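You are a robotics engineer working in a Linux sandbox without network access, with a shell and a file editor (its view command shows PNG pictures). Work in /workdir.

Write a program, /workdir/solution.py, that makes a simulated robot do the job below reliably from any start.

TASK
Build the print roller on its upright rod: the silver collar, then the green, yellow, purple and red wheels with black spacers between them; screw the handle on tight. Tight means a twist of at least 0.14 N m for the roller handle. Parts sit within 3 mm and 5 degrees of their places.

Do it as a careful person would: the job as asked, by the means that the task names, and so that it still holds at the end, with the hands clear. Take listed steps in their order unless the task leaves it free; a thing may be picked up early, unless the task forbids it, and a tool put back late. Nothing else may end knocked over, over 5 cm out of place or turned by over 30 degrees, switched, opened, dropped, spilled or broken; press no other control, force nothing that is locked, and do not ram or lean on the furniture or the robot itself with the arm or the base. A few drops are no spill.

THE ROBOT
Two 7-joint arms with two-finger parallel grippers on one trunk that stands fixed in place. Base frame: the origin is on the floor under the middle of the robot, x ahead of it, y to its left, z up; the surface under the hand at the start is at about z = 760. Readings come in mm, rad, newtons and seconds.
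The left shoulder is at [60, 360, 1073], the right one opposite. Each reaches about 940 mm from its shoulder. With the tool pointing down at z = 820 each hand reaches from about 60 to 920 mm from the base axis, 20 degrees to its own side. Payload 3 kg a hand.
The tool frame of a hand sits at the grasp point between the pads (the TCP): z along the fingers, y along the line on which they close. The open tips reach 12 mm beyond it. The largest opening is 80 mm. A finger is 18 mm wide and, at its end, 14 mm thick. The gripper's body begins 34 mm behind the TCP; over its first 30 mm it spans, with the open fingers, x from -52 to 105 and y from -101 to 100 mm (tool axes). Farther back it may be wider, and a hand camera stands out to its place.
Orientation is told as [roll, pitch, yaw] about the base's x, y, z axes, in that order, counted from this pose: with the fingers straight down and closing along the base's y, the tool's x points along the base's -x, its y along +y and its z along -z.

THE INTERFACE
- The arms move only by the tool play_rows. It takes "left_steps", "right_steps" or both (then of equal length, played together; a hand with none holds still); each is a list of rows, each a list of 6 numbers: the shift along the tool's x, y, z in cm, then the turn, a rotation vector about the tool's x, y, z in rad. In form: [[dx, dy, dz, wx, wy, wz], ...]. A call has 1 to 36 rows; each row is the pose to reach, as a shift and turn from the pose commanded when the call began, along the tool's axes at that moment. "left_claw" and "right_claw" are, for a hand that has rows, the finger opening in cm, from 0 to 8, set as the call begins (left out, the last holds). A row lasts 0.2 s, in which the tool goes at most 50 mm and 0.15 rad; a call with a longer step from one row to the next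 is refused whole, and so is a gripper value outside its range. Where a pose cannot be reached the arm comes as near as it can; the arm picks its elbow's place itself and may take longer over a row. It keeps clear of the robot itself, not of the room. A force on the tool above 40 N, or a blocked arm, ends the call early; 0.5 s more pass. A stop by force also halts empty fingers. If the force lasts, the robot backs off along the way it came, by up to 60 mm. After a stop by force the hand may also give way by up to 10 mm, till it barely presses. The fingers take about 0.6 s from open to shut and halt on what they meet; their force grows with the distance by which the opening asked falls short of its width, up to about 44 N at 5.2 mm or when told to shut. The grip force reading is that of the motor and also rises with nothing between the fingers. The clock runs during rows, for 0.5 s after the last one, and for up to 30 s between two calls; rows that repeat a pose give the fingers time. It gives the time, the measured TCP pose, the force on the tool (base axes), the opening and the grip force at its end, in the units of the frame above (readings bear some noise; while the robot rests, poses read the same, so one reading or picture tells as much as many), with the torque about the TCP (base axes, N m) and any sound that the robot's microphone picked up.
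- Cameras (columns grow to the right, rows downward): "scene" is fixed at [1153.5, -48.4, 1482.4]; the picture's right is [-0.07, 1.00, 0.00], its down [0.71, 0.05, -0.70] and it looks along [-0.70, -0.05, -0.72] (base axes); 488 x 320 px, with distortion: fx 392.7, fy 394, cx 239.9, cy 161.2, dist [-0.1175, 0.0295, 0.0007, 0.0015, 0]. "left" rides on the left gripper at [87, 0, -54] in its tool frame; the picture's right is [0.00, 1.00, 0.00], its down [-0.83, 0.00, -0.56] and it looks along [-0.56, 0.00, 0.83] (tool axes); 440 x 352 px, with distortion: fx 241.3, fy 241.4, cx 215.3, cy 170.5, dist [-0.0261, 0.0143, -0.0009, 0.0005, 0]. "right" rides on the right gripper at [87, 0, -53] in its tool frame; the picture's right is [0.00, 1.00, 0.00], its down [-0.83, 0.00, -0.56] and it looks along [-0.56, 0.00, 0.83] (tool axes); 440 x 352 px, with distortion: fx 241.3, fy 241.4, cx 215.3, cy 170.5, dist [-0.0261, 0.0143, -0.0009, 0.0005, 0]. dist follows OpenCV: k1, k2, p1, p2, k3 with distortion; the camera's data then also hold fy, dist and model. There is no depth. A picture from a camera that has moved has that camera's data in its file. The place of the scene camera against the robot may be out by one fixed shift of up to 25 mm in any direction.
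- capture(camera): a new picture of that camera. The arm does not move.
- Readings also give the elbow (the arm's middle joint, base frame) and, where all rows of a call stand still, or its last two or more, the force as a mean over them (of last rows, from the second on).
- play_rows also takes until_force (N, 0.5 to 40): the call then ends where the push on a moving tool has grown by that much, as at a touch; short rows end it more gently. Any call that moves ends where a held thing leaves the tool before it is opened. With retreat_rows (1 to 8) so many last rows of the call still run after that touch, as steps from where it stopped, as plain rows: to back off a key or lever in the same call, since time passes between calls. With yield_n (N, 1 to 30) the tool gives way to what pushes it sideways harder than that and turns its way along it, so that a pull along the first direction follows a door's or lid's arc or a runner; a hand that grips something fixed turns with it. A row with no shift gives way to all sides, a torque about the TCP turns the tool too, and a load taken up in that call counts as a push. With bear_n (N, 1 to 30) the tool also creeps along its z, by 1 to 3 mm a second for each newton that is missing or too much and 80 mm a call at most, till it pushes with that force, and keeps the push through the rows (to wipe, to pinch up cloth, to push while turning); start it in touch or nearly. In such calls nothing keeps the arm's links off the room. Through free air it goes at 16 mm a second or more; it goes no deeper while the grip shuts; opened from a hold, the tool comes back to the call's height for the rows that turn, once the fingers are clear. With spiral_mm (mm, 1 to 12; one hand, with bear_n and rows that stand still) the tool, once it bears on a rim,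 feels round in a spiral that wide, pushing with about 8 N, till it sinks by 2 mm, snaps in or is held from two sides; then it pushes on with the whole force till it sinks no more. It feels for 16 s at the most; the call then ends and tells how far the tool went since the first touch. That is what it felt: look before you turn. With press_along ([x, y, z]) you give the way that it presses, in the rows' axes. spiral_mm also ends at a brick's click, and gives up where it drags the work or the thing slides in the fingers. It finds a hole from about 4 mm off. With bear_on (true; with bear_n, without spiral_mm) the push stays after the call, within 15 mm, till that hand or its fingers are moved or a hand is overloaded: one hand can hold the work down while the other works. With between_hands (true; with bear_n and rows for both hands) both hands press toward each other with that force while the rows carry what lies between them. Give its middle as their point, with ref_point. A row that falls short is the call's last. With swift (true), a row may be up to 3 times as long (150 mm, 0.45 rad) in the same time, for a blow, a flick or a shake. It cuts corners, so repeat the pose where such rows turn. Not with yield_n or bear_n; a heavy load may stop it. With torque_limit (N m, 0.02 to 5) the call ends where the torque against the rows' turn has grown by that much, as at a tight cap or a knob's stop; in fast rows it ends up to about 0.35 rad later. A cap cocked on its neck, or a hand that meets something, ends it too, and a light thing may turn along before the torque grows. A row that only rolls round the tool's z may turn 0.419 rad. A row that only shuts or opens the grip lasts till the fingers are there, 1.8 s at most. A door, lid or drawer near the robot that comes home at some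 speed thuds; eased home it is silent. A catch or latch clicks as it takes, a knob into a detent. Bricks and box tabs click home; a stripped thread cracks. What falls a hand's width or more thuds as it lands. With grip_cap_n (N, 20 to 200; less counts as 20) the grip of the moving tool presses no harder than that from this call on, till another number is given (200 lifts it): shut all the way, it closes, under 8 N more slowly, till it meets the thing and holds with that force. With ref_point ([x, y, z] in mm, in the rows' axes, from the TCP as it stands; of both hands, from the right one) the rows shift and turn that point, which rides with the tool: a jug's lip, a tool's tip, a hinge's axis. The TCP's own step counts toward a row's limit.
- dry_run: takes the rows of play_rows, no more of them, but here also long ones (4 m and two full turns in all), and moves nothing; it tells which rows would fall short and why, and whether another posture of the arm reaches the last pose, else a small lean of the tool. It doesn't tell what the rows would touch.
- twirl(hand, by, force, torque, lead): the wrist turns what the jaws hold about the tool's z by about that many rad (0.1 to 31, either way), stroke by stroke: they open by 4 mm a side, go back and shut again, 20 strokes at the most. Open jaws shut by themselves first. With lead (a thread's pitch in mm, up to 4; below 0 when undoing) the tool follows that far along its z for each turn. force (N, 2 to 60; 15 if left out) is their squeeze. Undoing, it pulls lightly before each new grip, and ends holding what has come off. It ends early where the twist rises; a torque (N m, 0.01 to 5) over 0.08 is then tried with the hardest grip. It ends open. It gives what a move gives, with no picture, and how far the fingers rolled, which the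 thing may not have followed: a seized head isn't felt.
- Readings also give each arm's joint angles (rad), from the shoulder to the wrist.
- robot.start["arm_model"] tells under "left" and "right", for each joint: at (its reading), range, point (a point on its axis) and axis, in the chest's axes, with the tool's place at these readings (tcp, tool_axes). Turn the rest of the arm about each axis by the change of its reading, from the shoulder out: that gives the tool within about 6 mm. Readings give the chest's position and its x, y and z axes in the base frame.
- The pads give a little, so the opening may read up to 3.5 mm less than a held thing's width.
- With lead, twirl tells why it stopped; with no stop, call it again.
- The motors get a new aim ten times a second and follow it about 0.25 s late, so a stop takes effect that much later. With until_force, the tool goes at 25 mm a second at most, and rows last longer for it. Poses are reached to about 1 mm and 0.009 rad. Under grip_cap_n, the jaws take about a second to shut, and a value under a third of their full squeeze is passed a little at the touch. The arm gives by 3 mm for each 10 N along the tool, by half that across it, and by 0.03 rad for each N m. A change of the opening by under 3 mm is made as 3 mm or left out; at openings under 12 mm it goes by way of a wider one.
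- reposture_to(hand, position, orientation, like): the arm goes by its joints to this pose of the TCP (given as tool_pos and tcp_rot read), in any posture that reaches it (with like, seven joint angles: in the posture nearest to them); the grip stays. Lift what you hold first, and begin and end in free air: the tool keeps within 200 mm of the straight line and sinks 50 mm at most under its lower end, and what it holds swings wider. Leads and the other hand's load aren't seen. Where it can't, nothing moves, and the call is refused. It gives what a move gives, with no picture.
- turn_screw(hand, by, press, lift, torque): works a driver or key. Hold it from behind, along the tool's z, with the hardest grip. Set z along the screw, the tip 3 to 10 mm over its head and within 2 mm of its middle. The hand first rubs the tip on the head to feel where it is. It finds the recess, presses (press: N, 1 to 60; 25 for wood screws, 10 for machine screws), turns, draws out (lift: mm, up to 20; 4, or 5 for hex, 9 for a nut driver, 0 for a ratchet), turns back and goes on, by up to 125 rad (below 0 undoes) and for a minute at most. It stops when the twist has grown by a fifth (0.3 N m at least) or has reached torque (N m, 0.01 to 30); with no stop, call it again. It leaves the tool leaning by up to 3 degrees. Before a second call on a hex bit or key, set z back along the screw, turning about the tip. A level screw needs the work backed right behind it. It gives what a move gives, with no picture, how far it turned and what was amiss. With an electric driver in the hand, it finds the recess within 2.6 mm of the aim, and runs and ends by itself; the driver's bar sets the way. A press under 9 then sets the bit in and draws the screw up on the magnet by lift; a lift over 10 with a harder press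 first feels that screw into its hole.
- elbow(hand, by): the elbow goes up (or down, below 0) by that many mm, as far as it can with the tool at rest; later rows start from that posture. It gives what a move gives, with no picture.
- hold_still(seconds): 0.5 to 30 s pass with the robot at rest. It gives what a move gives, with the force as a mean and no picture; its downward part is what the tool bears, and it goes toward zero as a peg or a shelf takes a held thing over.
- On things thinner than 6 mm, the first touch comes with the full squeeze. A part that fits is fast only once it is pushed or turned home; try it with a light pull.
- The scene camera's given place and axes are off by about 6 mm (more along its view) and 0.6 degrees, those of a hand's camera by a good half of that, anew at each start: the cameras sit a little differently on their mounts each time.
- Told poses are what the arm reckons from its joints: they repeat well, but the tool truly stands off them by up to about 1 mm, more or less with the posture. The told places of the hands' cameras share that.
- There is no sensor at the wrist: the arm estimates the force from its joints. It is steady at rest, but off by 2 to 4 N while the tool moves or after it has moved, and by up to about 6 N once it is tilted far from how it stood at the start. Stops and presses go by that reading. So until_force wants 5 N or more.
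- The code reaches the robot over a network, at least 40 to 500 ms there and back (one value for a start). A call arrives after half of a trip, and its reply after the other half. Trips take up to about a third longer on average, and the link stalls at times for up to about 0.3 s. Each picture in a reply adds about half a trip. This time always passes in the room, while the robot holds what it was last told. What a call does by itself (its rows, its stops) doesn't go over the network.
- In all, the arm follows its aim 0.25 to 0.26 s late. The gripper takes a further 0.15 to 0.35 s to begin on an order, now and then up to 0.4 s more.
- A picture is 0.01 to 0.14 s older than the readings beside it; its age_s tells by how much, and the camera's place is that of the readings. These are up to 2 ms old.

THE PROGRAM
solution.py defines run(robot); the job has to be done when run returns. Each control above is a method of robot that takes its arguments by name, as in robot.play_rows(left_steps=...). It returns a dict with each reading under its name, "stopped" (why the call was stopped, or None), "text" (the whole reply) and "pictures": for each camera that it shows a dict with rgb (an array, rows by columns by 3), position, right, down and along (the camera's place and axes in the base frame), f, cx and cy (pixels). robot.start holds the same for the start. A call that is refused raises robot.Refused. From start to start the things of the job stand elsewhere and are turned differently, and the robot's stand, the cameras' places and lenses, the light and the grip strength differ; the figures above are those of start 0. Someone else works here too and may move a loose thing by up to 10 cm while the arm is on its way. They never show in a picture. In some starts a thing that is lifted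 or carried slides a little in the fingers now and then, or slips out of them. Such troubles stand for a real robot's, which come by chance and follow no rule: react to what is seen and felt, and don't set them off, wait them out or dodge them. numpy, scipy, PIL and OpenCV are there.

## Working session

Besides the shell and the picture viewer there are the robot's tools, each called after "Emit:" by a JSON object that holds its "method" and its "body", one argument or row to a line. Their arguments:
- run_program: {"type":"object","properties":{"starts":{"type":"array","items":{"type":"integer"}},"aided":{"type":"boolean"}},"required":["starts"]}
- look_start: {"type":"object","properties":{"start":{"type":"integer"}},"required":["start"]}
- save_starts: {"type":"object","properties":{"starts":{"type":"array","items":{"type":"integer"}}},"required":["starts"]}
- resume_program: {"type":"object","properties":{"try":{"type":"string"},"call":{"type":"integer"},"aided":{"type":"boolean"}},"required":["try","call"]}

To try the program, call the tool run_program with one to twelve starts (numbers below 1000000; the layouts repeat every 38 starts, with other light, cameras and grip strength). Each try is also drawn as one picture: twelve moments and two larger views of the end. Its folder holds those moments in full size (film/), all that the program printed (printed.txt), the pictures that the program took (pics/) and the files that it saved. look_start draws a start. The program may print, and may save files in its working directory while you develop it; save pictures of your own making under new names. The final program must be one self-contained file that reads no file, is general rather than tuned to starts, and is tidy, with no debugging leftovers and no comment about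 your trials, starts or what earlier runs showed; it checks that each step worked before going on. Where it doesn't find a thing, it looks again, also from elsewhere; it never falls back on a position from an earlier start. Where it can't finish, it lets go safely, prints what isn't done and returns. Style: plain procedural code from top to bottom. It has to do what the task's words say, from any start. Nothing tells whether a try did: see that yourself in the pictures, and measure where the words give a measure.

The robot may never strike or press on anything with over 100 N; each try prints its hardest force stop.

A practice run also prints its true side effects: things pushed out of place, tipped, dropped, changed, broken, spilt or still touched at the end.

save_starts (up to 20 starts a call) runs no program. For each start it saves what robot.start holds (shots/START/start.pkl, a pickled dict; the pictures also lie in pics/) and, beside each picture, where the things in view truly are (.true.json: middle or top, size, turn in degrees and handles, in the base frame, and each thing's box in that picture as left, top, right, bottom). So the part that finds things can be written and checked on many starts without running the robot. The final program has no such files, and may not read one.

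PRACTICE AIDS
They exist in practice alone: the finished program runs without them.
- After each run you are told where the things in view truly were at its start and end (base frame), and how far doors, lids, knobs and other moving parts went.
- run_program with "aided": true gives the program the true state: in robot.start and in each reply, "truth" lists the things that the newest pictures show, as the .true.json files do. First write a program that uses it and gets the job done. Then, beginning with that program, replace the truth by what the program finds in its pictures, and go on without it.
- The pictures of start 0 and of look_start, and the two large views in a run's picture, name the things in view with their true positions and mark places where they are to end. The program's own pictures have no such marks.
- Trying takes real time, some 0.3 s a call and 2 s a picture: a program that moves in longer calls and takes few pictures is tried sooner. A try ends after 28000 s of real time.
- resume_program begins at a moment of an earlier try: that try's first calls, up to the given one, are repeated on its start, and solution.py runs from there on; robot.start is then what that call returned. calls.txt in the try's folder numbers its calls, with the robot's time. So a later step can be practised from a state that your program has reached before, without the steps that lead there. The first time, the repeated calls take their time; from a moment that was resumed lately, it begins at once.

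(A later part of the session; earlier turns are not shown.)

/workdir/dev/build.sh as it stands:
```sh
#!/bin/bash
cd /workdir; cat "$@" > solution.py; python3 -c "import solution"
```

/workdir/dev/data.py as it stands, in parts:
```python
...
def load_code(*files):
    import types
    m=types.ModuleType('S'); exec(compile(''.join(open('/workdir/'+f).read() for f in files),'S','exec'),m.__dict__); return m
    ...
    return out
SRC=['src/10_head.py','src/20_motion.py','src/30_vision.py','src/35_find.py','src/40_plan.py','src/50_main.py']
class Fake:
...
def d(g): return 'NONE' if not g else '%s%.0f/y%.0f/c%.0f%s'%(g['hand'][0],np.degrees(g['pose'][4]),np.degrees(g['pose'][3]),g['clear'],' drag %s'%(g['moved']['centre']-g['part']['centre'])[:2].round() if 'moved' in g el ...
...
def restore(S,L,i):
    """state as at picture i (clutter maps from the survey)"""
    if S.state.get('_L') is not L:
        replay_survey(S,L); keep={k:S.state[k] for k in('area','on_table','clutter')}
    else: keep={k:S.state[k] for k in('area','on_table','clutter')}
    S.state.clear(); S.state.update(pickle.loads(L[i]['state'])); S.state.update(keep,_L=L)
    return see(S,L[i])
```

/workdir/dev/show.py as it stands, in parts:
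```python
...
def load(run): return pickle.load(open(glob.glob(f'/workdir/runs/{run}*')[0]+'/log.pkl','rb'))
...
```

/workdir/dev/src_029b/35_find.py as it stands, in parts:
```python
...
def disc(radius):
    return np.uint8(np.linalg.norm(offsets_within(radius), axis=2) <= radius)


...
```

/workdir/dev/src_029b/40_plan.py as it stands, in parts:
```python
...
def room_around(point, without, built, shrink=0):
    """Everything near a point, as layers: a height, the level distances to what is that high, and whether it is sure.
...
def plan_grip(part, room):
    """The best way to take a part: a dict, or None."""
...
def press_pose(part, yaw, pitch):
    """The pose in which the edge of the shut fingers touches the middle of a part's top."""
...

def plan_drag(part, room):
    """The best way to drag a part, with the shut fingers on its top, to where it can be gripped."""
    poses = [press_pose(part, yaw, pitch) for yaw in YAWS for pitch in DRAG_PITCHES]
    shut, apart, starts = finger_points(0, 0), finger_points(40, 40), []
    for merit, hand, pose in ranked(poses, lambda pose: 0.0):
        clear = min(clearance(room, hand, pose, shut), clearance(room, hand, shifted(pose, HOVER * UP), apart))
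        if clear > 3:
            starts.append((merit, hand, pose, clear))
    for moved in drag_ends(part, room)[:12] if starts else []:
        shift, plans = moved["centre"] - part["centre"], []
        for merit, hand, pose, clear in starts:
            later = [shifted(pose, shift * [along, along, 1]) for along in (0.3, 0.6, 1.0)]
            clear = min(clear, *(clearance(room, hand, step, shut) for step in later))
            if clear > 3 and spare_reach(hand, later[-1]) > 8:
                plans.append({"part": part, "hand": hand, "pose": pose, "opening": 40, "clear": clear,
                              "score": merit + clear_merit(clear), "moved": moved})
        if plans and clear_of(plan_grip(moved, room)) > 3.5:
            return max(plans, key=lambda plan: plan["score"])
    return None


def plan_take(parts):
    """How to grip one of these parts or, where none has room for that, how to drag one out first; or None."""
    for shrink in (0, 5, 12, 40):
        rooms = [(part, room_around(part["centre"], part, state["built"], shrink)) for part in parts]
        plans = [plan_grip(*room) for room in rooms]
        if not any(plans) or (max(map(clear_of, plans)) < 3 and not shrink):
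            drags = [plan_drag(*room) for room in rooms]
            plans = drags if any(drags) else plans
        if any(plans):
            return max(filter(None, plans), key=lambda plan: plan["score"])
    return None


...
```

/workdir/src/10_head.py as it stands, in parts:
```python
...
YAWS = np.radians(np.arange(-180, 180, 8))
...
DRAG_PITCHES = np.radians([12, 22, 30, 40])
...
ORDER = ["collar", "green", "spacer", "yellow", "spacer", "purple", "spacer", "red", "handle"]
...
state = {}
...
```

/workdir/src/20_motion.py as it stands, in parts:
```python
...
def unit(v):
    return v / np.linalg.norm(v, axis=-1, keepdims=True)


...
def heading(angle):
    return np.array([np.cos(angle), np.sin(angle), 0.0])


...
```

```bash
cd /workdir; ls runs/030_start47 runs/030_start47/pics | head -30; grep -n "DRAG\|drag" runs/030_start47/dbg.txt | head -30
```

```text
runs/030_start47:
calls.txt
dbg.txt
film
film.png
log.pkl
pics
printed.txt
solution.py

runs/030_start47/pics:
000_left.json
000_left.png
000_right.json
000_right.png
000_scene.json
000_scene.png
007_left.json
007_left.png
011_right.json
011_right.png
015_left.json
015_left.png
018_left.json
018_left.png
020_left.json
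020_left.png
024_right.json
024_right.png
027_right.json
28:DRAG to [736.8, 116.8, 765.0] spacer left [710.85, 43.82, 790.66, 1.19, 0.7] clear 3.4 score 0.82 [0.52, 0.0, 0.86] err [-2.2, -0.5, 0.4] tilt 31
35:DRAG to [739.4, 116.9, 765.0] spacer left [712.9, 44.04, 789.98, 1.19, 0.7] clear 3.6 score 0.69 [0.42, 0.03, 0.91] err [0.4, -0.4, -0.5] tilt 31
36:  #26 t100 l set_jaws<drag<take [710.6, 43.4, 835.6] [0.0, 0.7, 1.18] F [-2.3, 0.8, -0.5] Tz 0.1 -0.09 gap 0.0  
37:  #27 t101 l settle<drag<take [713.0, 44.2, 805.3] [-0.0, 0.7, 1.19] F [-1.7, 0.5, -1.4] Tz 0.16 -0.04 gap 0.0  
38:  #28 t103 l slide<drag<take [712.5, 44.0, 789.3] [-0.0, 0.69, 1.19] F [-0.6, 3.5, -1.5] Tz 0.0 -0.07 gap 0.0 STOP stopped in row 5 (left hand): the force on the tool changed by as much as was asked; the commanded pose now lies on the row's line 
39:  #29 t105 l slide<drag<take [719.0, 53.1, 788.0] [-0.0, 0.7, 1.19] F [-4.9, -4.7, 6.8] Tz -0.05 -0.08 gap 0.0  
40:  #30 t107 l slide<drag<take [725.4, 63.8, 788.1] [-0.0, 0.7, 1.18] F [-5.0, -6.1, 9.0] Tz 0.11 -0.06 gap 0.0  
41:  #31 t109 l slide<drag<take [732.9, 79.2, 785.2] [-0.0, 0.7, 1.19] F [-3.8, 0.4, -1.8] Tz 0.12 -0.17 gap 0.0  
42:  #32 t110 l slide<drag<take [740.0, 88.9, 775.7] [-0.01, 0.7, 1.18] F [-5.2, -4.3, 8.1] Tz 0.16 -0.17 gap 0.0  
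44:DRAG to [739.4, 116.9, 765.0] spacer left [709.82, 38.97, 789.89, 0.91, 0.52] clear 3.7 score 0.69 [0.42, 0.03, 0.91] err [0.4, -0.4, -0.5] tilt 31
48:DRAG to [747.9, 136.5, 765.0] spacer left [706.98, 65.65, 784.91, 1.05, 0.52] clear 3.7 score 0.70 [0.0, 0.0, 1.0] err [-0.1, 0.2, 0.0] tilt 0
52:DRAG to [746.7, 137.0, 765.0] spacer left [705.84, 66.12, 785.0, 1.05, 0.52] clear 3.7 score 0.76 [0.0, 0.0, 1.0] err [-1.3, 0.7, 0.1] tilt 0
53:  #38 t144 l set_jaws<drag<take [706.4, 65.9, 830.4] [0.0, 0.52, 1.04] F [-2.5, -0.6, -0.6] Tz 0.05 -0.06 gap 0.0  
54:  #39 t145 l settle<drag<take [706.1, 66.3, 799.7] [0.0, 0.53, 1.05] F [-1.3, -1.1, -1.3] Tz -0.14 -0.13 gap 0.0  
55:  #40 t147 l slide<drag<take [706.2, 66.2, 785.3] [0.0, 0.52, 1.05] F [-1.7, 0.9, -0.6] Tz 0.2 -0.07 gap 0.0 STOP stopped in row 5 (left hand): the force on the tool changed by as much as was asked; the commanded pose now lies on the row's line 
56:  #41 t149 l slide<drag<take [713.8, 76.4, 785.1] [-0.0, 0.52, 1.05] F [-3.4, -3.3, 7.5] Tz 0.17 -0.06 gap 0.0  
57:  #42 t150 l slide<drag<take [720.5, 87.2, 785.1] [-0.0, 0.53, 1.05] F [-3.1, -1.9, 8.6] Tz 0.06 -0.07 gap 0.0  
58:  #43 t152 l slide<drag<take [727.0, 99.3, 785.2] [-0.0, 0.52, 1.05] F [-3.6, -4.2, 6.9] Tz -0.01 -0.07 gap 0.0  
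59:  #44 t154 l slide<drag<take [733.7, 110.8, 785.1] [-0.0, 0.52, 1.05] F [-4.5, -3.7, 7.9] Tz 0.04 -0.07 gap 0.0  
60:  #45 t156 l slide<drag<take [740.6, 122.6, 785.1] [-0.0, 0.52, 1.05] F [-4.2, -2.9, 8.1] Tz 0.11 -0.06 gap 0.0  
61:  #46 t158 l slide<drag<take [747.2, 133.6, 785.1] [-0.0, 0.53, 1.05] F [-2.2, -1.9, 7.5] Tz -0.15 -0.06 gap 0.0  
```

View /workdir/runs/030_start47/pics/018_left.png

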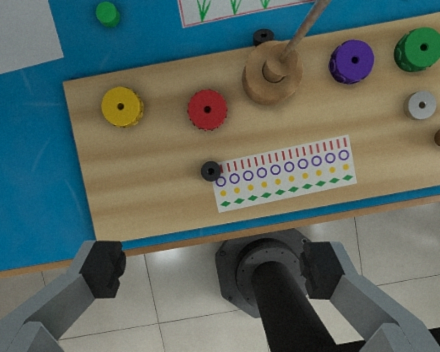

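View /workdir/runs/030_start47/pics/000_scene.png

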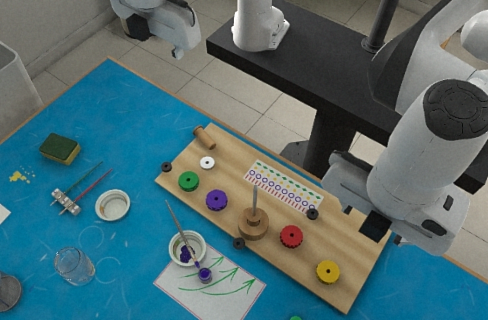

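```bash
cd /workdir; grep -h "^DRAG" runs/030_start95/dbg.txt | cut -c1-200; grep -n "drag<" runs/030_start95/dbg.txt | cut -c1-260 | head -20; for d in runs/02[3-9]_start* runs/030_start*; do if grep -q "^DRAG" $d/dbg.txt 2>/dev/null; then echo "== $d $(grep -c 'set_jaws<drag' $d/dbg.txt)"; grep -B12 "set_jaws<drag" $d/dbg.txt | grep "^DRAG" | cut -c1-170 | awk '!s[$0]++' | tail -3; fi; done
```

```text
DRAG to [764.9, 67.5, 765.0] spacer left [762.72, 35.34, 790.39, 1.19, 0.52] clear 5.2 score 0.74 [0.47, -0.01, 0.88] err [-2.1, -1.5, 1.1] tilt 25
DRAG to [764.4, 90.8, 765.0] spacer left [763.68, 36.14, 787.81, -2.72, 0.21] clear 3.6 score 0.72 [0.34, 0.01, 0.94] err [0.3, -0.7, -0.5] tilt 25
DRAG to [764.7, 92.0, 765.0] spacer left [764.86, 37.12, 789.0, -2.72, 0.21] clear 4.7 score 0.80 [0.47, 0.06, 0.88] err [0.6, 0.4, 1.0] tilt 25
DRAG to [764.7, 92.0, 765.0] spacer left [764.86, 37.12, 789.0, -2.72, 0.21] clear 4.7 score 0.80 [0.47, 0.06, 0.88] err [0.6, 0.4, 1.0] tilt 25
DRAG to [767.2, 99.9, 765.0] spacer left [766.75, 44.64, 787.96, -2.72, 0.21] clear 4.8 score 0.83 [0.36, 0.0, 0.93] err [0.1, 0.3, -0.3] tilt 22
DRAG to [767.2, 99.9, 765.0] spacer left [766.53, 43.3, 788.85, 1.19, 0.38] clear 3.6 score 0.83 [0.36, 0.0, 0.93] err [0.1, 0.3, -0.3] tilt 22
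DRAG to [759.9, 106.3, 765.0] spacer left [766.5, 60.37, 783.59, -2.44, 0.21] clear 7.1 score 0.81 [0.0, 0.0, 1.0] err [-0.3, -1.7, -0.0] tilt 0
DRAG to [760.2, 108.0, 765.0] spacer left [766.78, 62.04, 783.61, -2.44, 0.21] clear 8.0 score 0.82 [0.0, 0.0, 1.0] err [-0.1, -0.0, 0.0] tilt 0
190:  #136 t321 l set_jaws<drag<take [764.1, 36.1, 832.5] [0.0, 0.21, -2.72] F [0.5, 0.5, -0.3] Tz -0.25 -0.32 gap 0.0  
191:  #137 t322 l settle<drag<take [764.4, 37.2, 804.5] [0.0, 0.21, -2.72] F [1.6, 0.2, 0.0] Tz -0.19 -0.23 gap 0.0  
192:  #138 t324 l slide<drag<take [764.9, 36.4, 787.6] [0.0, 0.21, -2.72] F [0.3, -0.1, 1.6] Tz -0.31 -0.26 gap 0.0 STOP stopped in row 5 (left hand): the force on the tool changed by as much as was asked; the commanded pose now lies on the row's line 
193:  #139 t326 l slide<drag<take [767.3, 43.8, 787.1] [0.0, 0.21, -2.72] F [-0.4, 0.2, 1.1] Tz -0.16 -0.27 gap 0.0 STOP stopped in row 5 (left hand): the force on the tool passed its limit at 40 N (the readings are from after the stop); the commanded 
200:  #143 t339 l set_jaws<drag<take [764.4, 37.6, 834.2] [0.0, 0.21, -2.72] F [0.8, -0.1, -0.6] Tz -0.25 -0.24 gap 0.0  
201:  #144 t340 l settle<drag<take [767.3, 44.0, 802.7] [-0.0, 0.21, -2.73] F [0.2, 0.9, -0.4] Tz -0.21 -0.12 gap 0.0  
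202:  #145 t342 l slide<drag<take [767.0, 43.7, 787.0] [-0.0, 0.21, -2.73] F [0.8, 0.0, 1.3] Tz -0.12 -0.15 gap 0.0 STOP stopped in row 5 (left hand): the force on the tool changed by as much as was asked; the commanded pose now lies on the row's line 
203:  #146 t344 l slide<drag<take [770.8, 54.4, 786.7] [0.0, 0.21, -2.73] F [-0.7, -2.9, 6.9] Tz -0.27 -0.15 gap 0.0  
204:  #147 t345 l slide<drag<take [770.4, 60.6, 783.8] [-0.0, 0.21, -2.73] F [0.5, 0.3, 2.4] Tz -0.14 -0.12 gap 9.9 STOP stopped in row 3 (left hand): the force on the tool passed its limit at 198 N (the readings are from after the stop); the commande 
218:  #156 t381 l set_jaws<drag<take [766.7, 59.9, 828.6] [0.0, 0.21, -2.44] F [-0.2, 0.4, 0.4] Tz -0.23 -0.08 gap 0.0  
219:  #157 t382 l settle<drag<take [766.9, 62.3, 798.6] [0.0, 0.21, -2.44] F [0.5, -0.3, 1.0] Tz -0.16 -0.07 gap 0.0  
220:  #158 t384 l slide<drag<take [767.3, 62.5, 783.8] [0.0, 0.21, -2.44] F [0.5, 0.3, 1.1] Tz -0.15 -0.1 gap 0.0 STOP stopped in row 5 (left hand): the force on the tool changed by as much as was asked; the commanded pose now lies on the row's line 
221:  #159 t385 l slide<drag<take [767.5, 72.8, 783.9] [0.0, 0.21, -2.44] F [-0.3, -2.5, 8.9] Tz -0.14 -0.08 gap 0.0  
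222:  #160 t387 l slide<drag<take [766.9, 85.2, 783.9] [0.0, 0.21, -2.44] F [1.0, -2.0, 7.0] Tz -0.22 -0.1 gap 0.0  
223:  #161 t389 l slide<drag<take [766.6, 97.8, 783.8] [0.01, 0.21, -2.44] F [1.4, -1.8, 8.4] Tz -0.14 -0.07 gap 0.0  
224:  #162 t391 l slide<drag<take [766.1, 110.2, 783.7] [0.01, 0.21, -2.44] F [2.0, -2.9, 8.4] Tz -0.15 -0.11 gap 0.0  
== runs/023_start19 2
DRAG to [768.1, 68.3, 765.0] spacer left [765.58, 36.28, 789.55, 1.19, 0.52] clear 4.2 score 0.81 [0.41, 0.02, 0.91] err [1.1, -0.6, 0.1] tilt 25
DRAG to [763.8, 91.8, 765.0] spacer left [763.1, 37.31, 787.95, -2.72, 0.21] clear 3.7 score 0.74 [0.35, 0.01, 0.93] err [-0.3, 0.3, -0.3] tilt 25
DRAG to [767.6, 85.5, 765.0] spacer left [766.38, 58.08, 783.61, -2.86, 0.21] clear 4.8 score 0.76 [0.0, 0.0, 1.0] err [1.3, -0.7, 0.0] tilt 0
== runs/023_start4 0
== runs/023_start9 2
DRAG to [739.0, 117.7, 765.0] spacer left [711.27, 40.84, 790.64, 1.05, 0.52] clear 3.0 score 0.68 [0.55, -0.01, 0.83] err [0.0, 0.5, 0.6] tilt 31
DRAG to [673.7, -303.0, 765.0] spacer right [650.0, -229.72, 792.61, 3.0, 0.21] clear 3.3 score 0.68 [0.0, 0.0, 1.0] err [-1.2, -0.8, -0.0] tilt 0
DRAG to [675.7, -302.6, 765.0] spacer right [651.97, -229.32, 792.62, 3.0, 0.21] clear 3.3 score 0.70 [0.0, 0.0, 1.0] err [0.7, -0.4, 0.0] tilt 0
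== runs/029_start52 3
DRAG to [818.3, 165.6, 765.0] spacer left [759.83, 106.29, 802.2, 1.33, 0.38] clear 4.4 score 0.56 [0.99, 0.12, 0.0] err [-0.2, -2.0, -0.3] tilt 90
DRAG to [793.7, 159.7, 765.0] spacer left [767.81, 112.64, 784.5, 1.33, 0.38] clear 7.6 score 0.82 [0.0, 0.0, 1.0] err [-0.3, -1.6, -0.0] tilt 180
DRAG to [794.0, 159.3, 765.0] spacer left [768.11, 112.27, 784.5, 1.33, 0.38] clear 7.6 score 0.80 [0.0, 0.0, 1.0] err [0.0, -2.0, 0.0] tilt 180
== runs/030_start47 2
DRAG to [739.4, 116.9, 765.0] spacer left [709.82, 38.97, 789.89, 0.91, 0.52] clear 3.7 score 0.69 [0.42, 0.03, 0.91] err [0.4, -0.4, -0.5] tilt 31
DRAG to [747.9, 136.5, 765.0] spacer left [706.98, 65.65, 784.91, 1.05, 0.52] clear 3.7 score 0.70 [0.0, 0.0, 1.0] err [-0.1, 0.2, 0.0] tilt 0
DRAG to [746.7, 137.0, 765.0] spacer left [705.84, 66.12, 785.0, 1.05, 0.52] clear 3.7 score 0.76 [0.0, 0.0, 1.0] err [-1.3, 0.7, 0.1] tilt 0
== runs/030_start85 2
DRAG to [738.2, 115.7, 765.0] spacer left [708.8, 37.7, 790.01, 0.91, 0.52] clear 3.7 score 0.70 [0.45, 0.01, 0.89] err [-0.8, -1.5, -0.4] tilt 31
DRAG to [674.6, -303.2, 765.0] spacer right [650.91, -229.91, 792.65, 3.0, 0.21] clear 4.2 score 0.67 [0.0, 0.0, 1.0] err [-0.3, -1.0, 0.0] tilt 0
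DRAG to [674.8, -301.3, 765.0] spacer right [651.12, -227.97, 792.7, 3.0, 0.21] clear 5.6 score 0.72 [0.0, 0.0, 1.0] err [-0.1, 0.9, 0.1] tilt 0
== runs/030_start95 3
DRAG to [767.2, 99.9, 765.0] spacer left [766.53, 43.3, 788.85, 1.19, 0.38] clear 3.6 score 0.83 [0.36, 0.0, 0.93] err [0.1, 0.3, -0.3] tilt 22
DRAG to [759.9, 106.3, 765.0] spacer left [766.5, 60.37, 783.59, -2.44, 0.21] clear 7.1 score 0.81 [0.0, 0.0, 1.0] err [-0.3, -1.7, -0.0] tilt 0
DRAG to [760.2, 108.0, 765.0] spacer left [766.78, 62.04, 783.61, -2.44, 0.21] clear 8.0 score 0.82 [0.0, 0.0, 1.0] err [-0.1, -0.0, 0.0] tilt 0
```

```bash
cd /workdir; cp -r src dev/src_034; python3 - <<'E'
import re
p='src/40_plan.py'; s=open(p).read()
s=s.replace('''def plan_drag(part, room):
    """The best way to drag a part, with the shut fingers on its top, to where it can be gripped."""
    poses = [press_pose(part, yaw, pitch) for yaw in YAWS for pitch in DRAG_PITCHES]
''','''def leans(part):
    return part["kind"] != "handle" and 0.3 < part["axis"][2] < 0.99


def plan_drag(part, room):
    """The best way to drag a part, with the shut fingers on its top, to where it can be gripped.

    Steep fingers, or ones that point down its slope, could catch in the bore of a leaning disc.
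    """
    poses = [press_pose(part, yaw, pitch) for yaw in YAWS for pitch in DRAG_PITCHES
             if not leans(part) or (pitch > DRAG_PITCHES[0] and heading(yaw)[:2] @ unit(part["axis"][:2]) > -0.5)]
''')
s=s.replace('''    """How to grip one of these parts or, where none has room for that, how to drag one out first; or None."""
''','''    """How to grip one of these parts or, where none has room for that, how to drag one out first; or None.

    A leaning disc may tip when it is dragged, so even a narrow grip is tried on it first.
    """
''')
s=s.replace('''            drags = [plan_drag(*room) for room in rooms]
''','''            drags = [plan_drag(part, room) for part, room in rooms
                     if state["failed"] or not (leans(part) and any(plans))]
''')
open(p,'w').write(s)
E
cat > /tmp/t2.py <<'E'
import sys,time; sys.path.insert(0,'/workdir/dev')
from data import *
S=load_code(*SRC)
for run,st,late in(('030',47,0),('030',85,0),('023',9,0),('029',52,0),('029',60,0),('030',95,0),('030',95,1),('023',19,0)):
    L=pickle.load(open(f'/workdir/runs/{run}_start{st}/log.pkl','rb'))
    i=31 if late else next(i for i,l in enumerate(L) if 'survey' not in l['tag'])
    restore(S,L,i); rod=S.state['rod']; S.state['failed']=[]
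    for p in S.state['parts']:
        if S.leans(p):
            room=S.room_around(p['centre'],p,S.state['built']); t=time.time()
            later=S.room_around(p['centre'],p,S.ORDER[:6])
            print(st,len(S.state['built']),p['kind'],'rod',rod.round(),'part',p['centre'].round(),p['axis'].round(2),'grip',d(S.plan_grip(p,room)),'later',d(S.plan_grip(p,later)),'drag',d(S.plan_drag(p,room)),'take',d(S.plan_take([p])),'%.0fs'%(time.time()-t),flush=True)
E
python3 /tmp/t2.py
```

```text
47 0 spacer rod [646.  51. 972.] part [697.  48. 771.] [0.52 0.   0.86] grip NONE later NONE drag NONE take l40/y68/c3 drag [40. 69.] 12s
85 0 spacer rod [645.  50. 972.] part [697.  49. 771.] [ 0.5  -0.02  0.87] grip NONE later NONE drag NONE take l40/y68/c4 drag [40. 69.] 13s
9 0 spacer rod [646.  49. 972.] part [699.  47. 771.] [0.45 0.03 0.89] grip NONE later NONE drag NONE take l40/y68/c4 drag [40. 69.] 11s
52 0 spacer rod [695.  49. 972.] part [748. 104. 771.] [ 0.47 -0.04  0.88] grip NONE later NONE drag NONE take l22/y76/c5 drag [58. 56.] 6s
60 0 spacer rod [645.  -0. 972.] part [697. -51. 773.] [0.64 0.01 0.77] grip r24/y-12/c3 later r24/y-4/c2 drag NONE take r24/y-12/c3 7s
95 0 yellow rod [695. -51. 972.] part [710. 241. 776.] [0.01 0.25 0.97] grip l15/y-92/c14 later l15/y-92/c14 drag l22/y-172/c51 drag [-3. 80.] take l15/y-92/c14 2s
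95 0 spacer rod [695. -51. 972.] part [750.  42. 771.] [ 0.47 -0.01  0.88] grip l0/y-180/c3 later l0/y-164/c3 drag l22/y68/c4 drag [25. 43.] take l0/y-180/c3 6s
95 6 spacer rod [695. -51. 972.] part [750.  42. 771.] [ 0.47 -0.01  0.88] grip l0/y-164/c3 later l0/y-164/c3 drag l30/y68/c5 drag [15. 26.] take l0/y-164/c3 7s
19 0 spacer rod [695. -50. 972.] part [749.  42. 771.] [0.45 0.01 0.89] grip l0/y-180/c4 later l0/y-164/c4 drag l22/y68/c4 drag [25. 43.] take l0/y-180/c4 5s
19 0 yellow rod [695. -50. 972.] part [710. 237. 777.] [-0.01  0.3   0.95] grip l15/y-92/c14 later l15/y-92/c14 drag l22/y-172/c59 drag [-3. 80.] take l15/y-92/c14 2s
```

```bash
cd /workdir; dev/build.sh src/*.py dev/shim.py; awk 'length>120' src/*.py | wc -l
```

```text
0
```

Emit:
{"method": "run_program", "body": {
  "starts": [42,80,95,99,118,133,123,161,128,166,136,90],
  "aided": true
}}

```text
start 42: the program ran to its end; ended at 668 s after 302 calls; force stops 0; side effects: none; picture: runs/035_start42/film.png
truly, at the start (base frame, mm): collar middle [535.0, -195.0, 774.0], turned -90.0 degrees; print wheel middle [645.0, -200.0, 779.0], turned -90.0 degrees; spacer ring middle [556.0, -85.0, 774.0], turned -110.0 degrees; print wheel middle [629.0, 273.0, 779.0], turned -26.0 degrees; spacer ring middle [499.0, -261.0, 774.0], turned -167.0 degrees; print wheel middle [645.0, -110.0, 779.0], turned -90.0 degrees; spacer ring middle [518.0, 127.0, 774.0], turned -115.0 degrees; print wheel middle [641.0, 115.0, 779.0], turned -166.0 degrees; roller handle middle [551.0, -25.0, 784.0], turned 116.0 degrees; roller rod middle [645.0, 0.0, 870.0], turned -90.0 degrees; roller work board middle [575.0, 0.0, 782.0], turned -90.0 degrees; bottle cap middle [770.0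, 200.0, 766.0], turned -90.0 degrees; violet paint jar middle [805.0, -17.0, 779.0], turned -98.0 degrees; paint jar lid middle [840.0, 215.0, 765.0], turned -70.0 degrees; grass painting middle [811.0, 0.0, 760.0], its own corners [[737.0, 103.0, 760.0], [740.0, -108.0, 760.0], [888.0, -104.0, 760.0], [887.0, 105.0, 760.0]], 100% lying open; wide flat paintbrush middle [763.0, -120.0, 794.0], turned 65.0 degrees
truly, at the end (base frame, mm): print wheel middle [644.0, 0.0, 859.0], turned -120.0 degrees; print wheel middle [644.0, 0.0, 889.0], turned -75.0 degrees; print wheel middle [644.0, 1.0, 919.0], turned -121.0 degrees; print wheel middle [644.0, 0.0, 949.0], turned 175.0 degrees; roller handle middle [644.0, 0.0, 995.0], turned -142.0 degrees; sponge middle [780.0, -560.0, 776.0]
Done: the roller is built and its handle is tightened to about 0.33 N m.
real 3164 s, cpu 78 s, 55 pictures

start 80: the program ran to its end; ended at 668 s after 290 calls; force stops 0; side effects: none; picture: runs/035_start80/film.png
truly, at the start (base frame, mm): collar middle [535.0, -195.0, 774.0], turned -90.0 degrees; print wheel middle [645.0, -200.0, 779.0], turned -90.0 degrees; spacer ring middle [556.0, -85.0, 774.0], turned -110.0 degrees; print wheel middle [629.0, 273.0, 779.0], turned -26.0 degrees; spacer ring middle [499.0, -261.0, 774.0], turned -167.0 degrees; print wheel middle [645.0, -110.0, 779.0], turned -90.0 degrees; spacer ring middle [518.0, 127.0, 774.0], turned -115.0 degrees; print wheel middle [641.0, 115.0, 779.0], turned -166.0 degrees; roller handle middle [551.0, -25.0, 784.0], turned 116.0 degrees; roller rod middle [645.0, 0.0, 870.0], turned -90.0 degrees; roller work board middle [575.0, 0.0, 782.0], turned -90.0 degrees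; wide flat paintbrush middle [763.0, -120.0, 794.0], turned 65.0 degrees; spare mixing cup middle [810.0, -305.0, 775.0], turned -50.0 degrees; bottle cap middle [770.0, 200.0, 766.0], turned -90.0 degrees; mixing cup middle [782.0, -86.0, 775.0], turned -90.0 degrees
truly, at the end (base frame, mm): print wheel middle [645.0, 0.0, 859.0], turned 154.0 degrees; print wheel middle [644.0, 0.0, 889.0], turned -161.0 degrees; print wheel middle [645.0, 0.0, 919.0], turned 155.0 degrees; print wheel middle [645.0, 0.0, 949.0], turned 90.0 degrees; roller handle middle [645.0, 0.0, 995.0], turned 157.0 degrees; sponge middle [780.0, -560.0, 776.0]
Done: the roller is built and its handle is tightened to about 0.26 N m.
real 2763 s, cpu 68 s, 52 pictures

start 95: the program ran to its end; ended at 680 s after 290 calls; force stops 0; side effects: none; picture: runs/035_start95/film.png
truly, at the start (base frame, mm): collar middle [607.0, -243.0, 774.0], turned 24.0 degrees; print wheel middle [693.0, -228.0, 779.0], turned -45.0 degrees; spacer ring middle [511.0, 117.0, 774.0], turned -111.0 degrees; print wheel middle [709.0, 239.0, 777.0], turned -104.0 degrees; spacer ring middle [524.0, -18.0, 774.0], turned 165.0 degrees; print wheel middle [702.0, -141.0, 779.0], turned -160.0 degrees; spacer ring middle [752.0, 43.0, 770.0], turned -69.0 degrees; print wheel middle [685.0, 60.0, 779.0], turned -90.0 degrees; roller handle middle [510.0, -228.0, 782.0], turned 67.0 degrees; roller rod middle [695.0, -50.0, 870.0], turned -90.0 degrees; wide flat paintbrush middle [813.0, -170.0, 794.0], turned 65.0 degrees; spare mixing cup middle [860.0, -355.0, 775.0], turned -50.0 degrees; roller work board middle [625.0, -50.0, 782.0], turned -90.0 degrees
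truly, at the end (base frame, mm): print wheel middle [694.0, -50.0, 859.0], turned -61.0 degrees; print wheel middle [694.0, -50.0, 889.0], turned 128.0 degrees; print wheel middle [694.0, -50.0, 919.0], turned 174.0 degrees; print wheel middle [694.0, -50.0, 949.0], turned -99.0 degrees; roller handle middle [694.0, -50.0, 995.0], turned 126.0 degrees
Done: the roller is built and its handle is tightened to about 0.54 N m.
real 2823 s, cpu 80 s, 51 pictures

start 99: the program ran to its end; ended at 639 s after 289 calls; force stops 0; side effects: none; picture: runs/035_start99/film.png
truly, at the start (base frame, mm): collar middle [535.0, -195.0, 774.0], turned -90.0 degrees; print wheel middle [645.0, -200.0, 779.0], turned -90.0 degrees; spacer ring middle [546.0, -11.0, 774.0], turned 171.0 degrees; print wheel middle [637.0, 274.0, 779.0], turned 22.0 degrees; spacer ring middle [533.0, 217.0, 774.0], turned 90.0 degrees; print wheel middle [634.0, -99.0, 779.0], turned 5.0 degrees; spacer ring middle [584.0, 44.0, 774.0], turned 86.0 degrees; print wheel middle [651.0, 128.0, 779.0], turned 1.0 degrees; roller handle middle [511.0, -246.0, 784.0], turned 98.0 degrees; roller rod middle [645.0, 0.0, 870.0], turned -90.0 degrees; bottle cap middle [770.0, 200.0, 766.0], turned -90.0 degrees; roller work board middle [575.0, 0.0, 782.0], turned -90.0 degrees
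truly, at the end (base frame, mm): print wheel middle [644.0, 1.0, 859.0], turned -21.0 degrees; print wheel middle [644.0, 1.0, 889.0], turned -10.0 degrees; print wheel middle [644.0, 1.0, 919.0], turned -2.0 degrees; print wheel middle [644.0, 1.0, 949.0], turned 4.0 degrees; roller handle middle [644.0, 0.0, 995.0], turned 112.0 degrees; sponge middle [780.0, -560.0, 776.0]
Done: the roller is built and its handle is tightened to about 0.47 N m.
real 2674 s, cpu 63 s, 50 pictures

start 118: the program ran to its end; ended at 647 s after 304 calls; force stops 0; side effects: none; picture: runs/035_start118/film.png
truly, at the start (base frame, mm): collar middle [535.0, -195.0, 774.0], turned -90.0 degrees; print wheel middle [645.0, -200.0, 779.0], turned -90.0 degrees; spacer ring middle [556.0, -85.0, 774.0], turned -110.0 degrees; print wheel middle [629.0, 273.0, 779.0], turned -26.0 degrees; spacer ring middle [499.0, -261.0, 774.0], turned -167.0 degrees; print wheel middle [645.0, -110.0, 779.0], turned -90.0 degrees; spacer ring middle [518.0, 127.0, 774.0], turned -115.0 degrees; print wheel middle [641.0, 115.0, 779.0], turned -166.0 degrees; roller handle middle [551.0, -25.0, 784.0], turned 116.0 degrees; roller rod middle [645.0, 0.0, 870.0], turned -90.0 degrees; bottle cap middle [770.0, 200.0, 766.0], turned -90.0 degrees; spare mixing cup middle [810.0, -305.0, 775.0], turned -50.0 degrees; round paintbrush middle [822.0, -400.0, 771.0], turned 0.0 degrees; roller work board middle [575.0, 0.0, 782.0], turned -90.0 degrees; fine liner brush middle [821.0, -440.0, 770.0], turned 0.0 degrees; wide flat paintbrush middle [763.0, -120.0, 794.0], turned 65.0 degrees
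truly, at the end (base frame, mm): print wheel middle [645.0, 1.0, 859.0], turned -136.0 degrees; print wheel middle [645.0, 1.0, 949.0], turned 143.0 degrees; roller handle middle [645.0, 1.0, 995.0], turned 57.0 degrees; sponge middle [780.0, -560.0, 776.0]
truly, parts that move: pen drawer slides from 0 (shut) to 320 (open) mm: 0 at the start, 0 to 0 on the way, 0 at the end
Done: the roller is built and its handle is tightened to about 0.30 N m.
real 2605 s, cpu 71 s, 51 pictures

start 133: the program ran to its end; ended at 688 s after 299 calls; force stops 0; side effects: none; picture: runs/035_start133/film.png
truly, at the start (base frame, mm): collar middle [607.0, -243.0, 774.0], turned 24.0 degrees; print wheel middle [693.0, -228.0, 779.0], turned -45.0 degrees; spacer ring middle [511.0, 117.0, 774.0], turned -111.0 degrees; print wheel middle [709.0, 239.0, 777.0], turned -104.0 degrees; spacer ring middle [524.0, -18.0, 774.0], turned 165.0 degrees; print wheel middle [702.0, -141.0, 779.0], turned -160.0 degrees; spacer ring middle [752.0, 43.0, 770.0], turned -69.0 degrees; print wheel middle [685.0, 60.0, 779.0], turned -90.0 degrees; roller handle middle [510.0, -228.0, 782.0], turned 67.0 degrees; wide flat paintbrush middle [813.0, -170.0, 794.0], turned 65.0 degrees; roller rod middle [695.0, -50.0, 870.0], turned -90.0 degrees; spare mixing cup middle [860.0, -355.0, 775.0], turned -50.0 degrees; roller work board middle [625.0, -50.0, 782.0], turned -90.0 degrees; mixing cup middle [832.0, -136.0, 775.0], turned -90.0 degrees; bottle cap middle [820.0, 150.0, 766.0], turned -90.0 degrees; round paintbrush middle [872.0, -450.0, 771.0], turned 0.0 degrees
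truly, at the end (base frame, mm): print wheel middle [694.0, -50.0, 859.0], turned -96.0 degrees; print wheel middle [694.0, -50.0, 889.0], turned 102.0 degrees; print wheel middle [694.0, -50.0, 919.0], turned 136.0 degrees; print wheel middle [694.0, -50.0, 949.0], turned -130.0 degrees; roller handle middle [694.0, -50.0, 995.0], turned 91.0 degrees
Done: the roller is built and its handle is tightened to about 0.38 N m.
real 2940 s, cpu 86 s, 51 pictures

start 123: the program ran to its end; ended at 855 s after 349 calls; force stops 0; side effects: none; picture: runs/035_start123/film.png
truly, at the start (base frame, mm): collar middle [573.0, -148.0, 774.0], turned -169.0 degrees; print wheel middle [645.0, -150.0, 779.0], turned -90.0 degrees; spacer ring middle [535.0, 149.0, 774.0], turned 22.0 degrees; print wheel middle [640.0, 250.0, 779.0], turned -90.0 degrees; spacer ring middle [645.0, -228.0, 774.0], turned 31.0 degrees; print wheel middle [645.0, -60.0, 779.0], turned -90.0 degrees; spacer ring middle [699.0, 48.0, 771.0], turned 150.0 degrees; print wheel middle [616.0, 139.0, 779.0], turned 34.0 degrees; roller handle middle [518.0, -200.0, 784.0], turned 77.0 degrees; roller rod middle [645.0, 50.0, 870.0], turned -90.0 degrees; roller work board middle [575.0, 50.0, 782.0], turned -90.0 degrees; spare mixing cup middle [810.0, -255.0, 775.0], turned -50.0 degrees; round paintbrush middle [822.0, -350.0, 771.0], turned 0.0 degrees; fine liner brush middle [820.0, -390.0, 770.0], turned 0.0 degrees
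truly, at the end (base frame, mm): print wheel middle [645.0, 50.0, 859.0], turned -88.0 degrees; print wheel middle [645.0, 50.0, 889.0], turned -120.0 degrees; print wheel middle [645.0, 49.0, 919.0], turned -114.0 degrees; print wheel middle [645.0, 50.0, 949.0], turned 22.0 degrees; roller handle middle [645.0, 50.0, 995.0], turned 133.0 degrees; sponge middle [780.0, -510.0, 776.0]; blank drawing sheet middle [795.0, 435.0, 760.0], its own corners [[714.0, 534.0, 760.0], [729.0, 325.0, 760.0], [876.0, 335.0, 760.0], [862.0, 545.0, 760.0]], 100% lying open
Done: the roller is built and its handle is tightened to about 0.41 N m.
real 3293 s, cpu 142 s, 63 pictures

start 161: the program ran to its end; ended at 874 s after 332 calls; force stops 0; side effects: none; picture: runs/035_start161/film.png
truly, at the start (base frame, mm): collar middle [573.0, -148.0, 774.0], turned -169.0 degrees; print wheel middle [645.0, -150.0, 779.0], turned -90.0 degrees; spacer ring middle [535.0, 149.0, 774.0], turned 22.0 degrees; print wheel middle [640.0, 250.0, 779.0], turned -90.0 degrees; spacer ring middle [645.0, -228.0, 774.0], turned 31.0 degrees; print wheel middle [645.0, -60.0, 779.0], turned -90.0 degrees; spacer ring middle [699.0, 48.0, 771.0], turned 150.0 degrees; print wheel middle [616.0, 139.0, 779.0], turned 34.0 degrees; roller handle middle [518.0, -200.0, 784.0], turned 77.0 degrees; roller rod middle [645.0, 50.0, 870.0], turned -90.0 degrees; roller work board middle [575.0, 50.0, 782.0], turned -90.0 degrees; spare mixing cup middle [810.0, -255.0, 775.0], turned -50.0 degrees; round paintbrush middle [822.0, -350.0, 771.0], turned 0.0 degrees; fine liner brush middle [820.0, -390.0, 770.0], turned 0.0 degrees; wide flat paintbrush middle [763.0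, -70.0, 794.0], turned 65.0 degrees; brush rest middle [875.0, -370.0, 770.0], turned -90.0 degrees
truly, at the end (base frame, mm): print wheel middle [645.0, 50.0, 859.0], turned 7.0 degrees; print wheel middle [645.0, 50.0, 889.0], turned -165.0 degrees; print wheel middle [645.0, 51.0, 919.0], turned -153.0 degrees; print wheel middle [645.0, 51.0, 949.0], turned -17.0 degrees; roller handle middle [645.0, 50.0, 995.0], turned 121.0 degrees; sponge middle [780.0, -510.0, 776.0]
Done: the roller is built and its handle is tightened to about 0.29 N m.
real 3243 s, cpu 157 s, 57 pictures

start 128: the program ran to its end; ended at 802 s after 346 calls; force stops 0; side effects: none; picture: runs/035_start128/film.png
truly, at the start (base frame, mm): collar middle [585.0, -145.0, 774.0], turned -90.0 degrees; print wheel middle [695.0, -150.0, 779.0], turned -90.0 degrees; spacer ring middle [561.0, -41.0, 774.0], turned -103.0 degrees; print wheel middle [690.0, 250.0, 779.0], turned -90.0 degrees; spacer ring middle [527.0, 93.0, 774.0], turned 176.0 degrees; print wheel middle [713.0, -51.0, 779.0], turned -89.0 degrees; spacer ring middle [747.0, 104.0, 772.0], turned 88.0 degrees; print wheel middle [685.0, 160.0, 779.0], turned -90.0 degrees; roller handle middle [576.0, 13.0, 784.0], turned -145.0 degrees; roller rod middle [695.0, 50.0, 870.0], turned -90.0 degrees; roller work board middle [625.0, 50.0, 782.0], turned -90.0 degrees; wide flat paintbrush middle [813.0, -70.0, 794.0], turned 65.0 degrees; bottle cap middle [820.0, 250.0, 766.0], turned -90.0 degrees
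truly, at the end (base frame, mm): print wheel middle [695.0, 50.0, 859.0], turned -118.0 degrees; print wheel middle [695.0, 50.0, 889.0], turned -179.0 degrees; print wheel middle [695.0, 50.0, 919.0], turned -141.0 degrees; print wheel middle [695.0, 50.0, 949.0], turned -117.0 degrees; roller handle middle [695.0, 50.0, 995.0], turned -148.0 degrees
Done: the roller is built and its handle is tightened to about 0.35 N m.
real 2866 s, cpu 121 s, 59 pictures

start 166: the program ran to its end; ended at 847 s after 349 calls; force stops 0; side effects: none; picture: runs/035_start166/film.png
truly, at the start (base frame, mm): collar middle [585.0, -145.0, 774.0], turned -90.0 degrees; print wheel middle [695.0, -150.0, 779.0], turned -90.0 degrees; spacer ring middle [561.0, -41.0, 774.0], turned -103.0 degrees; print wheel middle [690.0, 250.0, 779.0], turned -90.0 degrees; spacer ring middle [527.0, 93.0, 774.0], turned 176.0 degrees; print wheel middle [713.0, -51.0, 779.0], turned -89.0 degrees; spacer ring middle [747.0, 104.0, 772.0], turned 88.0 degrees; print wheel middle [685.0, 160.0, 779.0], turned -90.0 degrees; roller handle middle [576.0, 13.0, 784.0], turned -145.0 degrees; roller rod middle [695.0, 50.0, 870.0], turned -90.0 degrees; roller work board middle [625.0, 50.0, 782.0], turned -90.0 degrees; bottle cap middle [820.0, 250.0, 766.0], turned -90.0 degrees
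truly, at the end (base frame, mm): print wheel middle [695.0, 51.0, 859.0], turned -179.0 degrees; print wheel middle [695.0, 51.0, 889.0], turned 117.0 degrees; print wheel middle [695.0, 51.0, 919.0], turned 158.0 degrees; print wheel middle [695.0, 51.0, 949.0], turned -179.0 degrees; roller handle middle [695.0, 51.0, 995.0], turned 143.0 degrees
Done: the roller is built and its handle is tightened to about 0.33 N m.
real 3273 s, cpu 167 s, 62 pictures

start 136: the program ran to its end; ended at 777 s after 309 calls; force stops 0; side effects: none; picture: runs/035_start136/film.png
truly, at the start (base frame, mm): collar middle [535.0, -195.0, 774.0], turned -90.0 degrees; print wheel middle [645.0, -200.0, 779.0], turned -90.0 degrees; spacer ring middle [535.0, 45.0, 774.0], turned -74.0 degrees; print wheel middle [640.0, 200.0, 779.0], turned -90.0 degrees; spacer ring middle [467.0, 82.0, 774.0], turned -127.0 degrees; print wheel middle [645.0, -110.0, 779.0], turned -90.0 degrees; spacer ring middle [696.0, -51.0, 773.0], turned -63.0 degrees; print wheel middle [635.0, 110.0, 779.0], turned -90.0 degrees; roller handle middle [499.0, -52.0, 784.0], turned -41.0 degrees; roller rod middle [645.0, 0.0, 870.0], turned -90.0 degrees; bottle cap middle [770.0, 200.0, 766.0], turned -90.0 degrees; spare mixing cup middle [810.0, -305.0, 775.0], turned -50.0 degrees; round paintbrush middle [822.0, -400.0, 771.0], turned 0.0 degrees; fine liner brush middle [821.0, -440.0, 770.0], turned 0.0 degrees; roller work board middle [575.0, 0.0, 782.0], turned -90.0 degrees; paint jar lid middle [840.0, 215.0, 765.0], turned -70.0 degrees
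truly, at the end (base frame, mm): print wheel middle [645.0, 0.0, 859.0], turned -133.0 degrees; print wheel middle [645.0, 1.0, 889.0], turned 177.0 degrees; print wheel middle [645.0, 0.0, 919.0], turned -131.0 degrees; print wheel middle [645.0, 0.0, 949.0], turned -120.0 degrees; roller handle middle [645.0, 0.0, 995.0], turned -156.0 degrees; sponge middle [780.0, -560.0, 776.0]
Done: the roller is built and its handle is tightened to about 0.43 N m.
real 2978 s, cpu 93 s, 56 pictures

start 90: the program ran to its end; ended at 792 s after 339 calls; force stops 1, the hardest at 40 N; side effects: none; picture: runs/035_start90/film.png
truly, at the start (base frame, mm): collar middle [585.0, -145.0, 774.0], turned -90.0 degrees; print wheel middle [695.0, -150.0, 779.0], turned -90.0 degrees; spacer ring middle [561.0, -41.0, 774.0], turned -103.0 degrees; print wheel middle [690.0, 250.0, 779.0], turned -90.0 degrees; spacer ring middle [527.0, 93.0, 774.0], turned 176.0 degrees; print wheel middle [713.0, -51.0, 779.0], turned -89.0 degrees; spacer ring middle [747.0, 104.0, 772.0], turned 88.0 degrees; print wheel middle [685.0, 160.0, 779.0], turned -90.0 degrees; roller handle middle [576.0, 13.0, 784.0], turned -145.0 degrees; roller rod middle [695.0, 50.0, 870.0], turned -90.0 degrees; roller work board middle [625.0, 50.0, 782.0], turned -90.0 degrees
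truly, at the end (base frame, mm): print wheel middle [694.0, 50.0, 859.0], turned -101.0 degrees; print wheel middle [694.0, 50.0, 889.0], turned 179.0 degrees; print wheel middle [694.0, 50.0, 919.0], turned -106.0 degrees; print wheel middle [694.0, 50.0, 949.0], turned -82.0 degrees; roller handle middle [694.0, 50.0, 995.0], turned -122.0 degrees
Done: the roller is built and its handle is tightened to about 0.46 N m.
real 3024 s, cpu 114 s, 59 pictures
```

```bash
cd /workdir; cp -r src dev/src_035; grep -n -B6 -A6 "limit at" runs/035_start90/dbg.txt | cut -c1-250; for d in runs/035_start*; do echo "== $d SHORT $(grep -c '^SHORT' $d/dbg.txt) drags $(grep -c 'set_jaws<drag' $d/dbg.txt) rests $(grep -c '^REST' $d/dbg.txt) pinches $(grep -c 'slide<pinch' $d/dbg.txt) EXC $(grep -c '^EXC' $d/dbg.txt) $(grep '^HANDLE' $d/dbg.txt | sed 's/.*err \(\[[^]]*\]\).*/\1/' | tr '\n' ' ')"; done
```

```text
33- #25 pic7 left hover_over<take<clear_the_way
34-PARTS g0.87(695,-151) r0.80(686,159) s0.77(748,104) c0.75(585,-145) p0.73(713,-51) s0.71(562,-42) s0.69(527,93) y0.63(690,250) h0.44(575,14)
35-DRAG to [787.6, 173.2, 765.0] spacer left [760.29, 95.81, 790.68, 1.19, 0.38] clear 4.0 score 0.77 [0.61, -0.0, 0.79] err [0.6, -0.1, 0.2] tilt 38
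36-  #26 t92 l set_jaws<drag<take [762.9, 100.8, 835.0] [-0.0, 0.52, 1.32] F [-1.1, -2.1, 1.9] Tz 0.15 0.22 gap 0.0  
37-  #27 t93 l settle<drag<take [761.2, 96.2, 805.9] [-0.0, 0.38, 1.19] F [-1.0, -1.4, 2.6] Tz 0.04 0.23 gap 0.0  
38-  #28 t94 l slide<drag<take [760.7, 96.0, 790.1] [0.0, 0.39, 1.19] F [-1.0, -2.0, 2.3] Tz 0.04 0.21 gap 0.0 STOP stopped in row 5 (left hand): the force on the tool changed by as much as was asked; the commanded pose now lies on the row's line 
39:  #29 t96 l slide<drag<take [767.3, 100.8, 790.8] [-0.0, 0.38, 1.19] F [4.2, -3.6, 5.2] Tz 0.04 0.19 gap 9.1 STOP stopped in row 4 (left hand): the force on the tool passed its limit at 40 N (the readings are from after the stop); the commanded 
40-  #30 t97 l slide<take<clear_the_way [764.3, 101.5, 832.4] [0.0, 0.38, 1.2] F [-0.5, -2.0, 0.8] Tz 0.1 0.2 gap 0.0  
41-DRAG to [787.6, 173.2, 765.0] spacer left [759.07, 94.54, 790.68, 1.05, 0.38] clear 6.0 score 0.77 [0.61, -0.0, 0.79] err [0.6, -0.1, 0.2] tilt 38
42-  #31 t103 l hover_over<take<clear_the_way [759.8, 94.7, 835.8] [-0.0, 0.39, 1.04] F [-0.7, -1.6, 0.9] Tz -0.13 0.17 gap 39.9  
43- #32 pic8 left hover_over<take<clear_the_way
44-PARTS g0.87(695,-151) r0.80(684,159) s0.77(748,104) c0.75(585,-145) p0.73(713,-51) s0.71(562,-42) s0.69(527,93) y0.63(690,250) h0.44(575,14)
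45-DRAG to [792.3, 127.7, 765.0] spacer left [761.84, 99.66, 790.27, 1.33, 0.52] clear 14.2 score 0.77 [0.49, 0.01, 0.87] err [0.2, -0.8, 0.0] tilt 30
== runs/035_start118 SHORT 0 drags 0 rests 1 pinches 21 EXC 0 [-0.2, -1.2, -1.8] [0.2, -0.5, -0.1] 
== runs/035_start123 SHORT 0 drags 2 rests 3 pinches 25 EXC 0 [0.5, -0.3, -1.0] [-0.0, -0.3, 0.6] 
== runs/035_start128 SHORT 0 drags 3 rests 3 pinches 24 EXC 0 [0.6, 0.1, -2.0] [0.5, 0.5, -0.3] 
== runs/035_start133 SHORT 0 drags 1 rests 1 pinches 20 EXC 0 [-0.4, 0.9, -1.7] [0.2, 0.8, -0.1] 
== runs/035_start136 SHORT 0 drags 0 rests 3 pinches 24 EXC 0 [0.4, -0.6, -1.7] [0.7, 0.2, -0.6] 
== runs/035_start161 SHORT 0 drags 2 rests 3 pinches 24 EXC 0 [0.1, -0.2, -0.8] [-0.1, -0.0, -0.4] 
== runs/035_start166 SHORT 0 drags 4 rests 2 pinches 22 EXC 0 [0.5, 0.5, -1.5] [0.4, 0.5, 0.6] 
== runs/035_start42 SHORT 0 drags 0 rests 2 pinches 24 EXC 0 [-0.3, -0.4, -2.4] [0.4, 0.2, -0.2] 
== runs/035_start80 SHORT 0 drags 0 rests 2 pinches 22 EXC 0 [-0.0, -0.7, -1.7] [-0.1, -0.7, -0.2] 
== runs/035_start90 SHORT 0 drags 4 rests 2 pinches 24 EXC 0 [1.2, 1.0, -2.1] [0.8, 1.5, -0.6] 
== runs/035_start95 SHORT 0 drags 0 rests 2 pinches 22 EXC 0 [-0.6, -0.2, -1.8] [-0.1, 0.2, -1.0] 
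== runs/035_start99 SHORT 1 drags 0 rests 1 pinches 20 EXC 0 [0.0, 0.9, -2.4] [0.4, 1.4, 0.3] 
```

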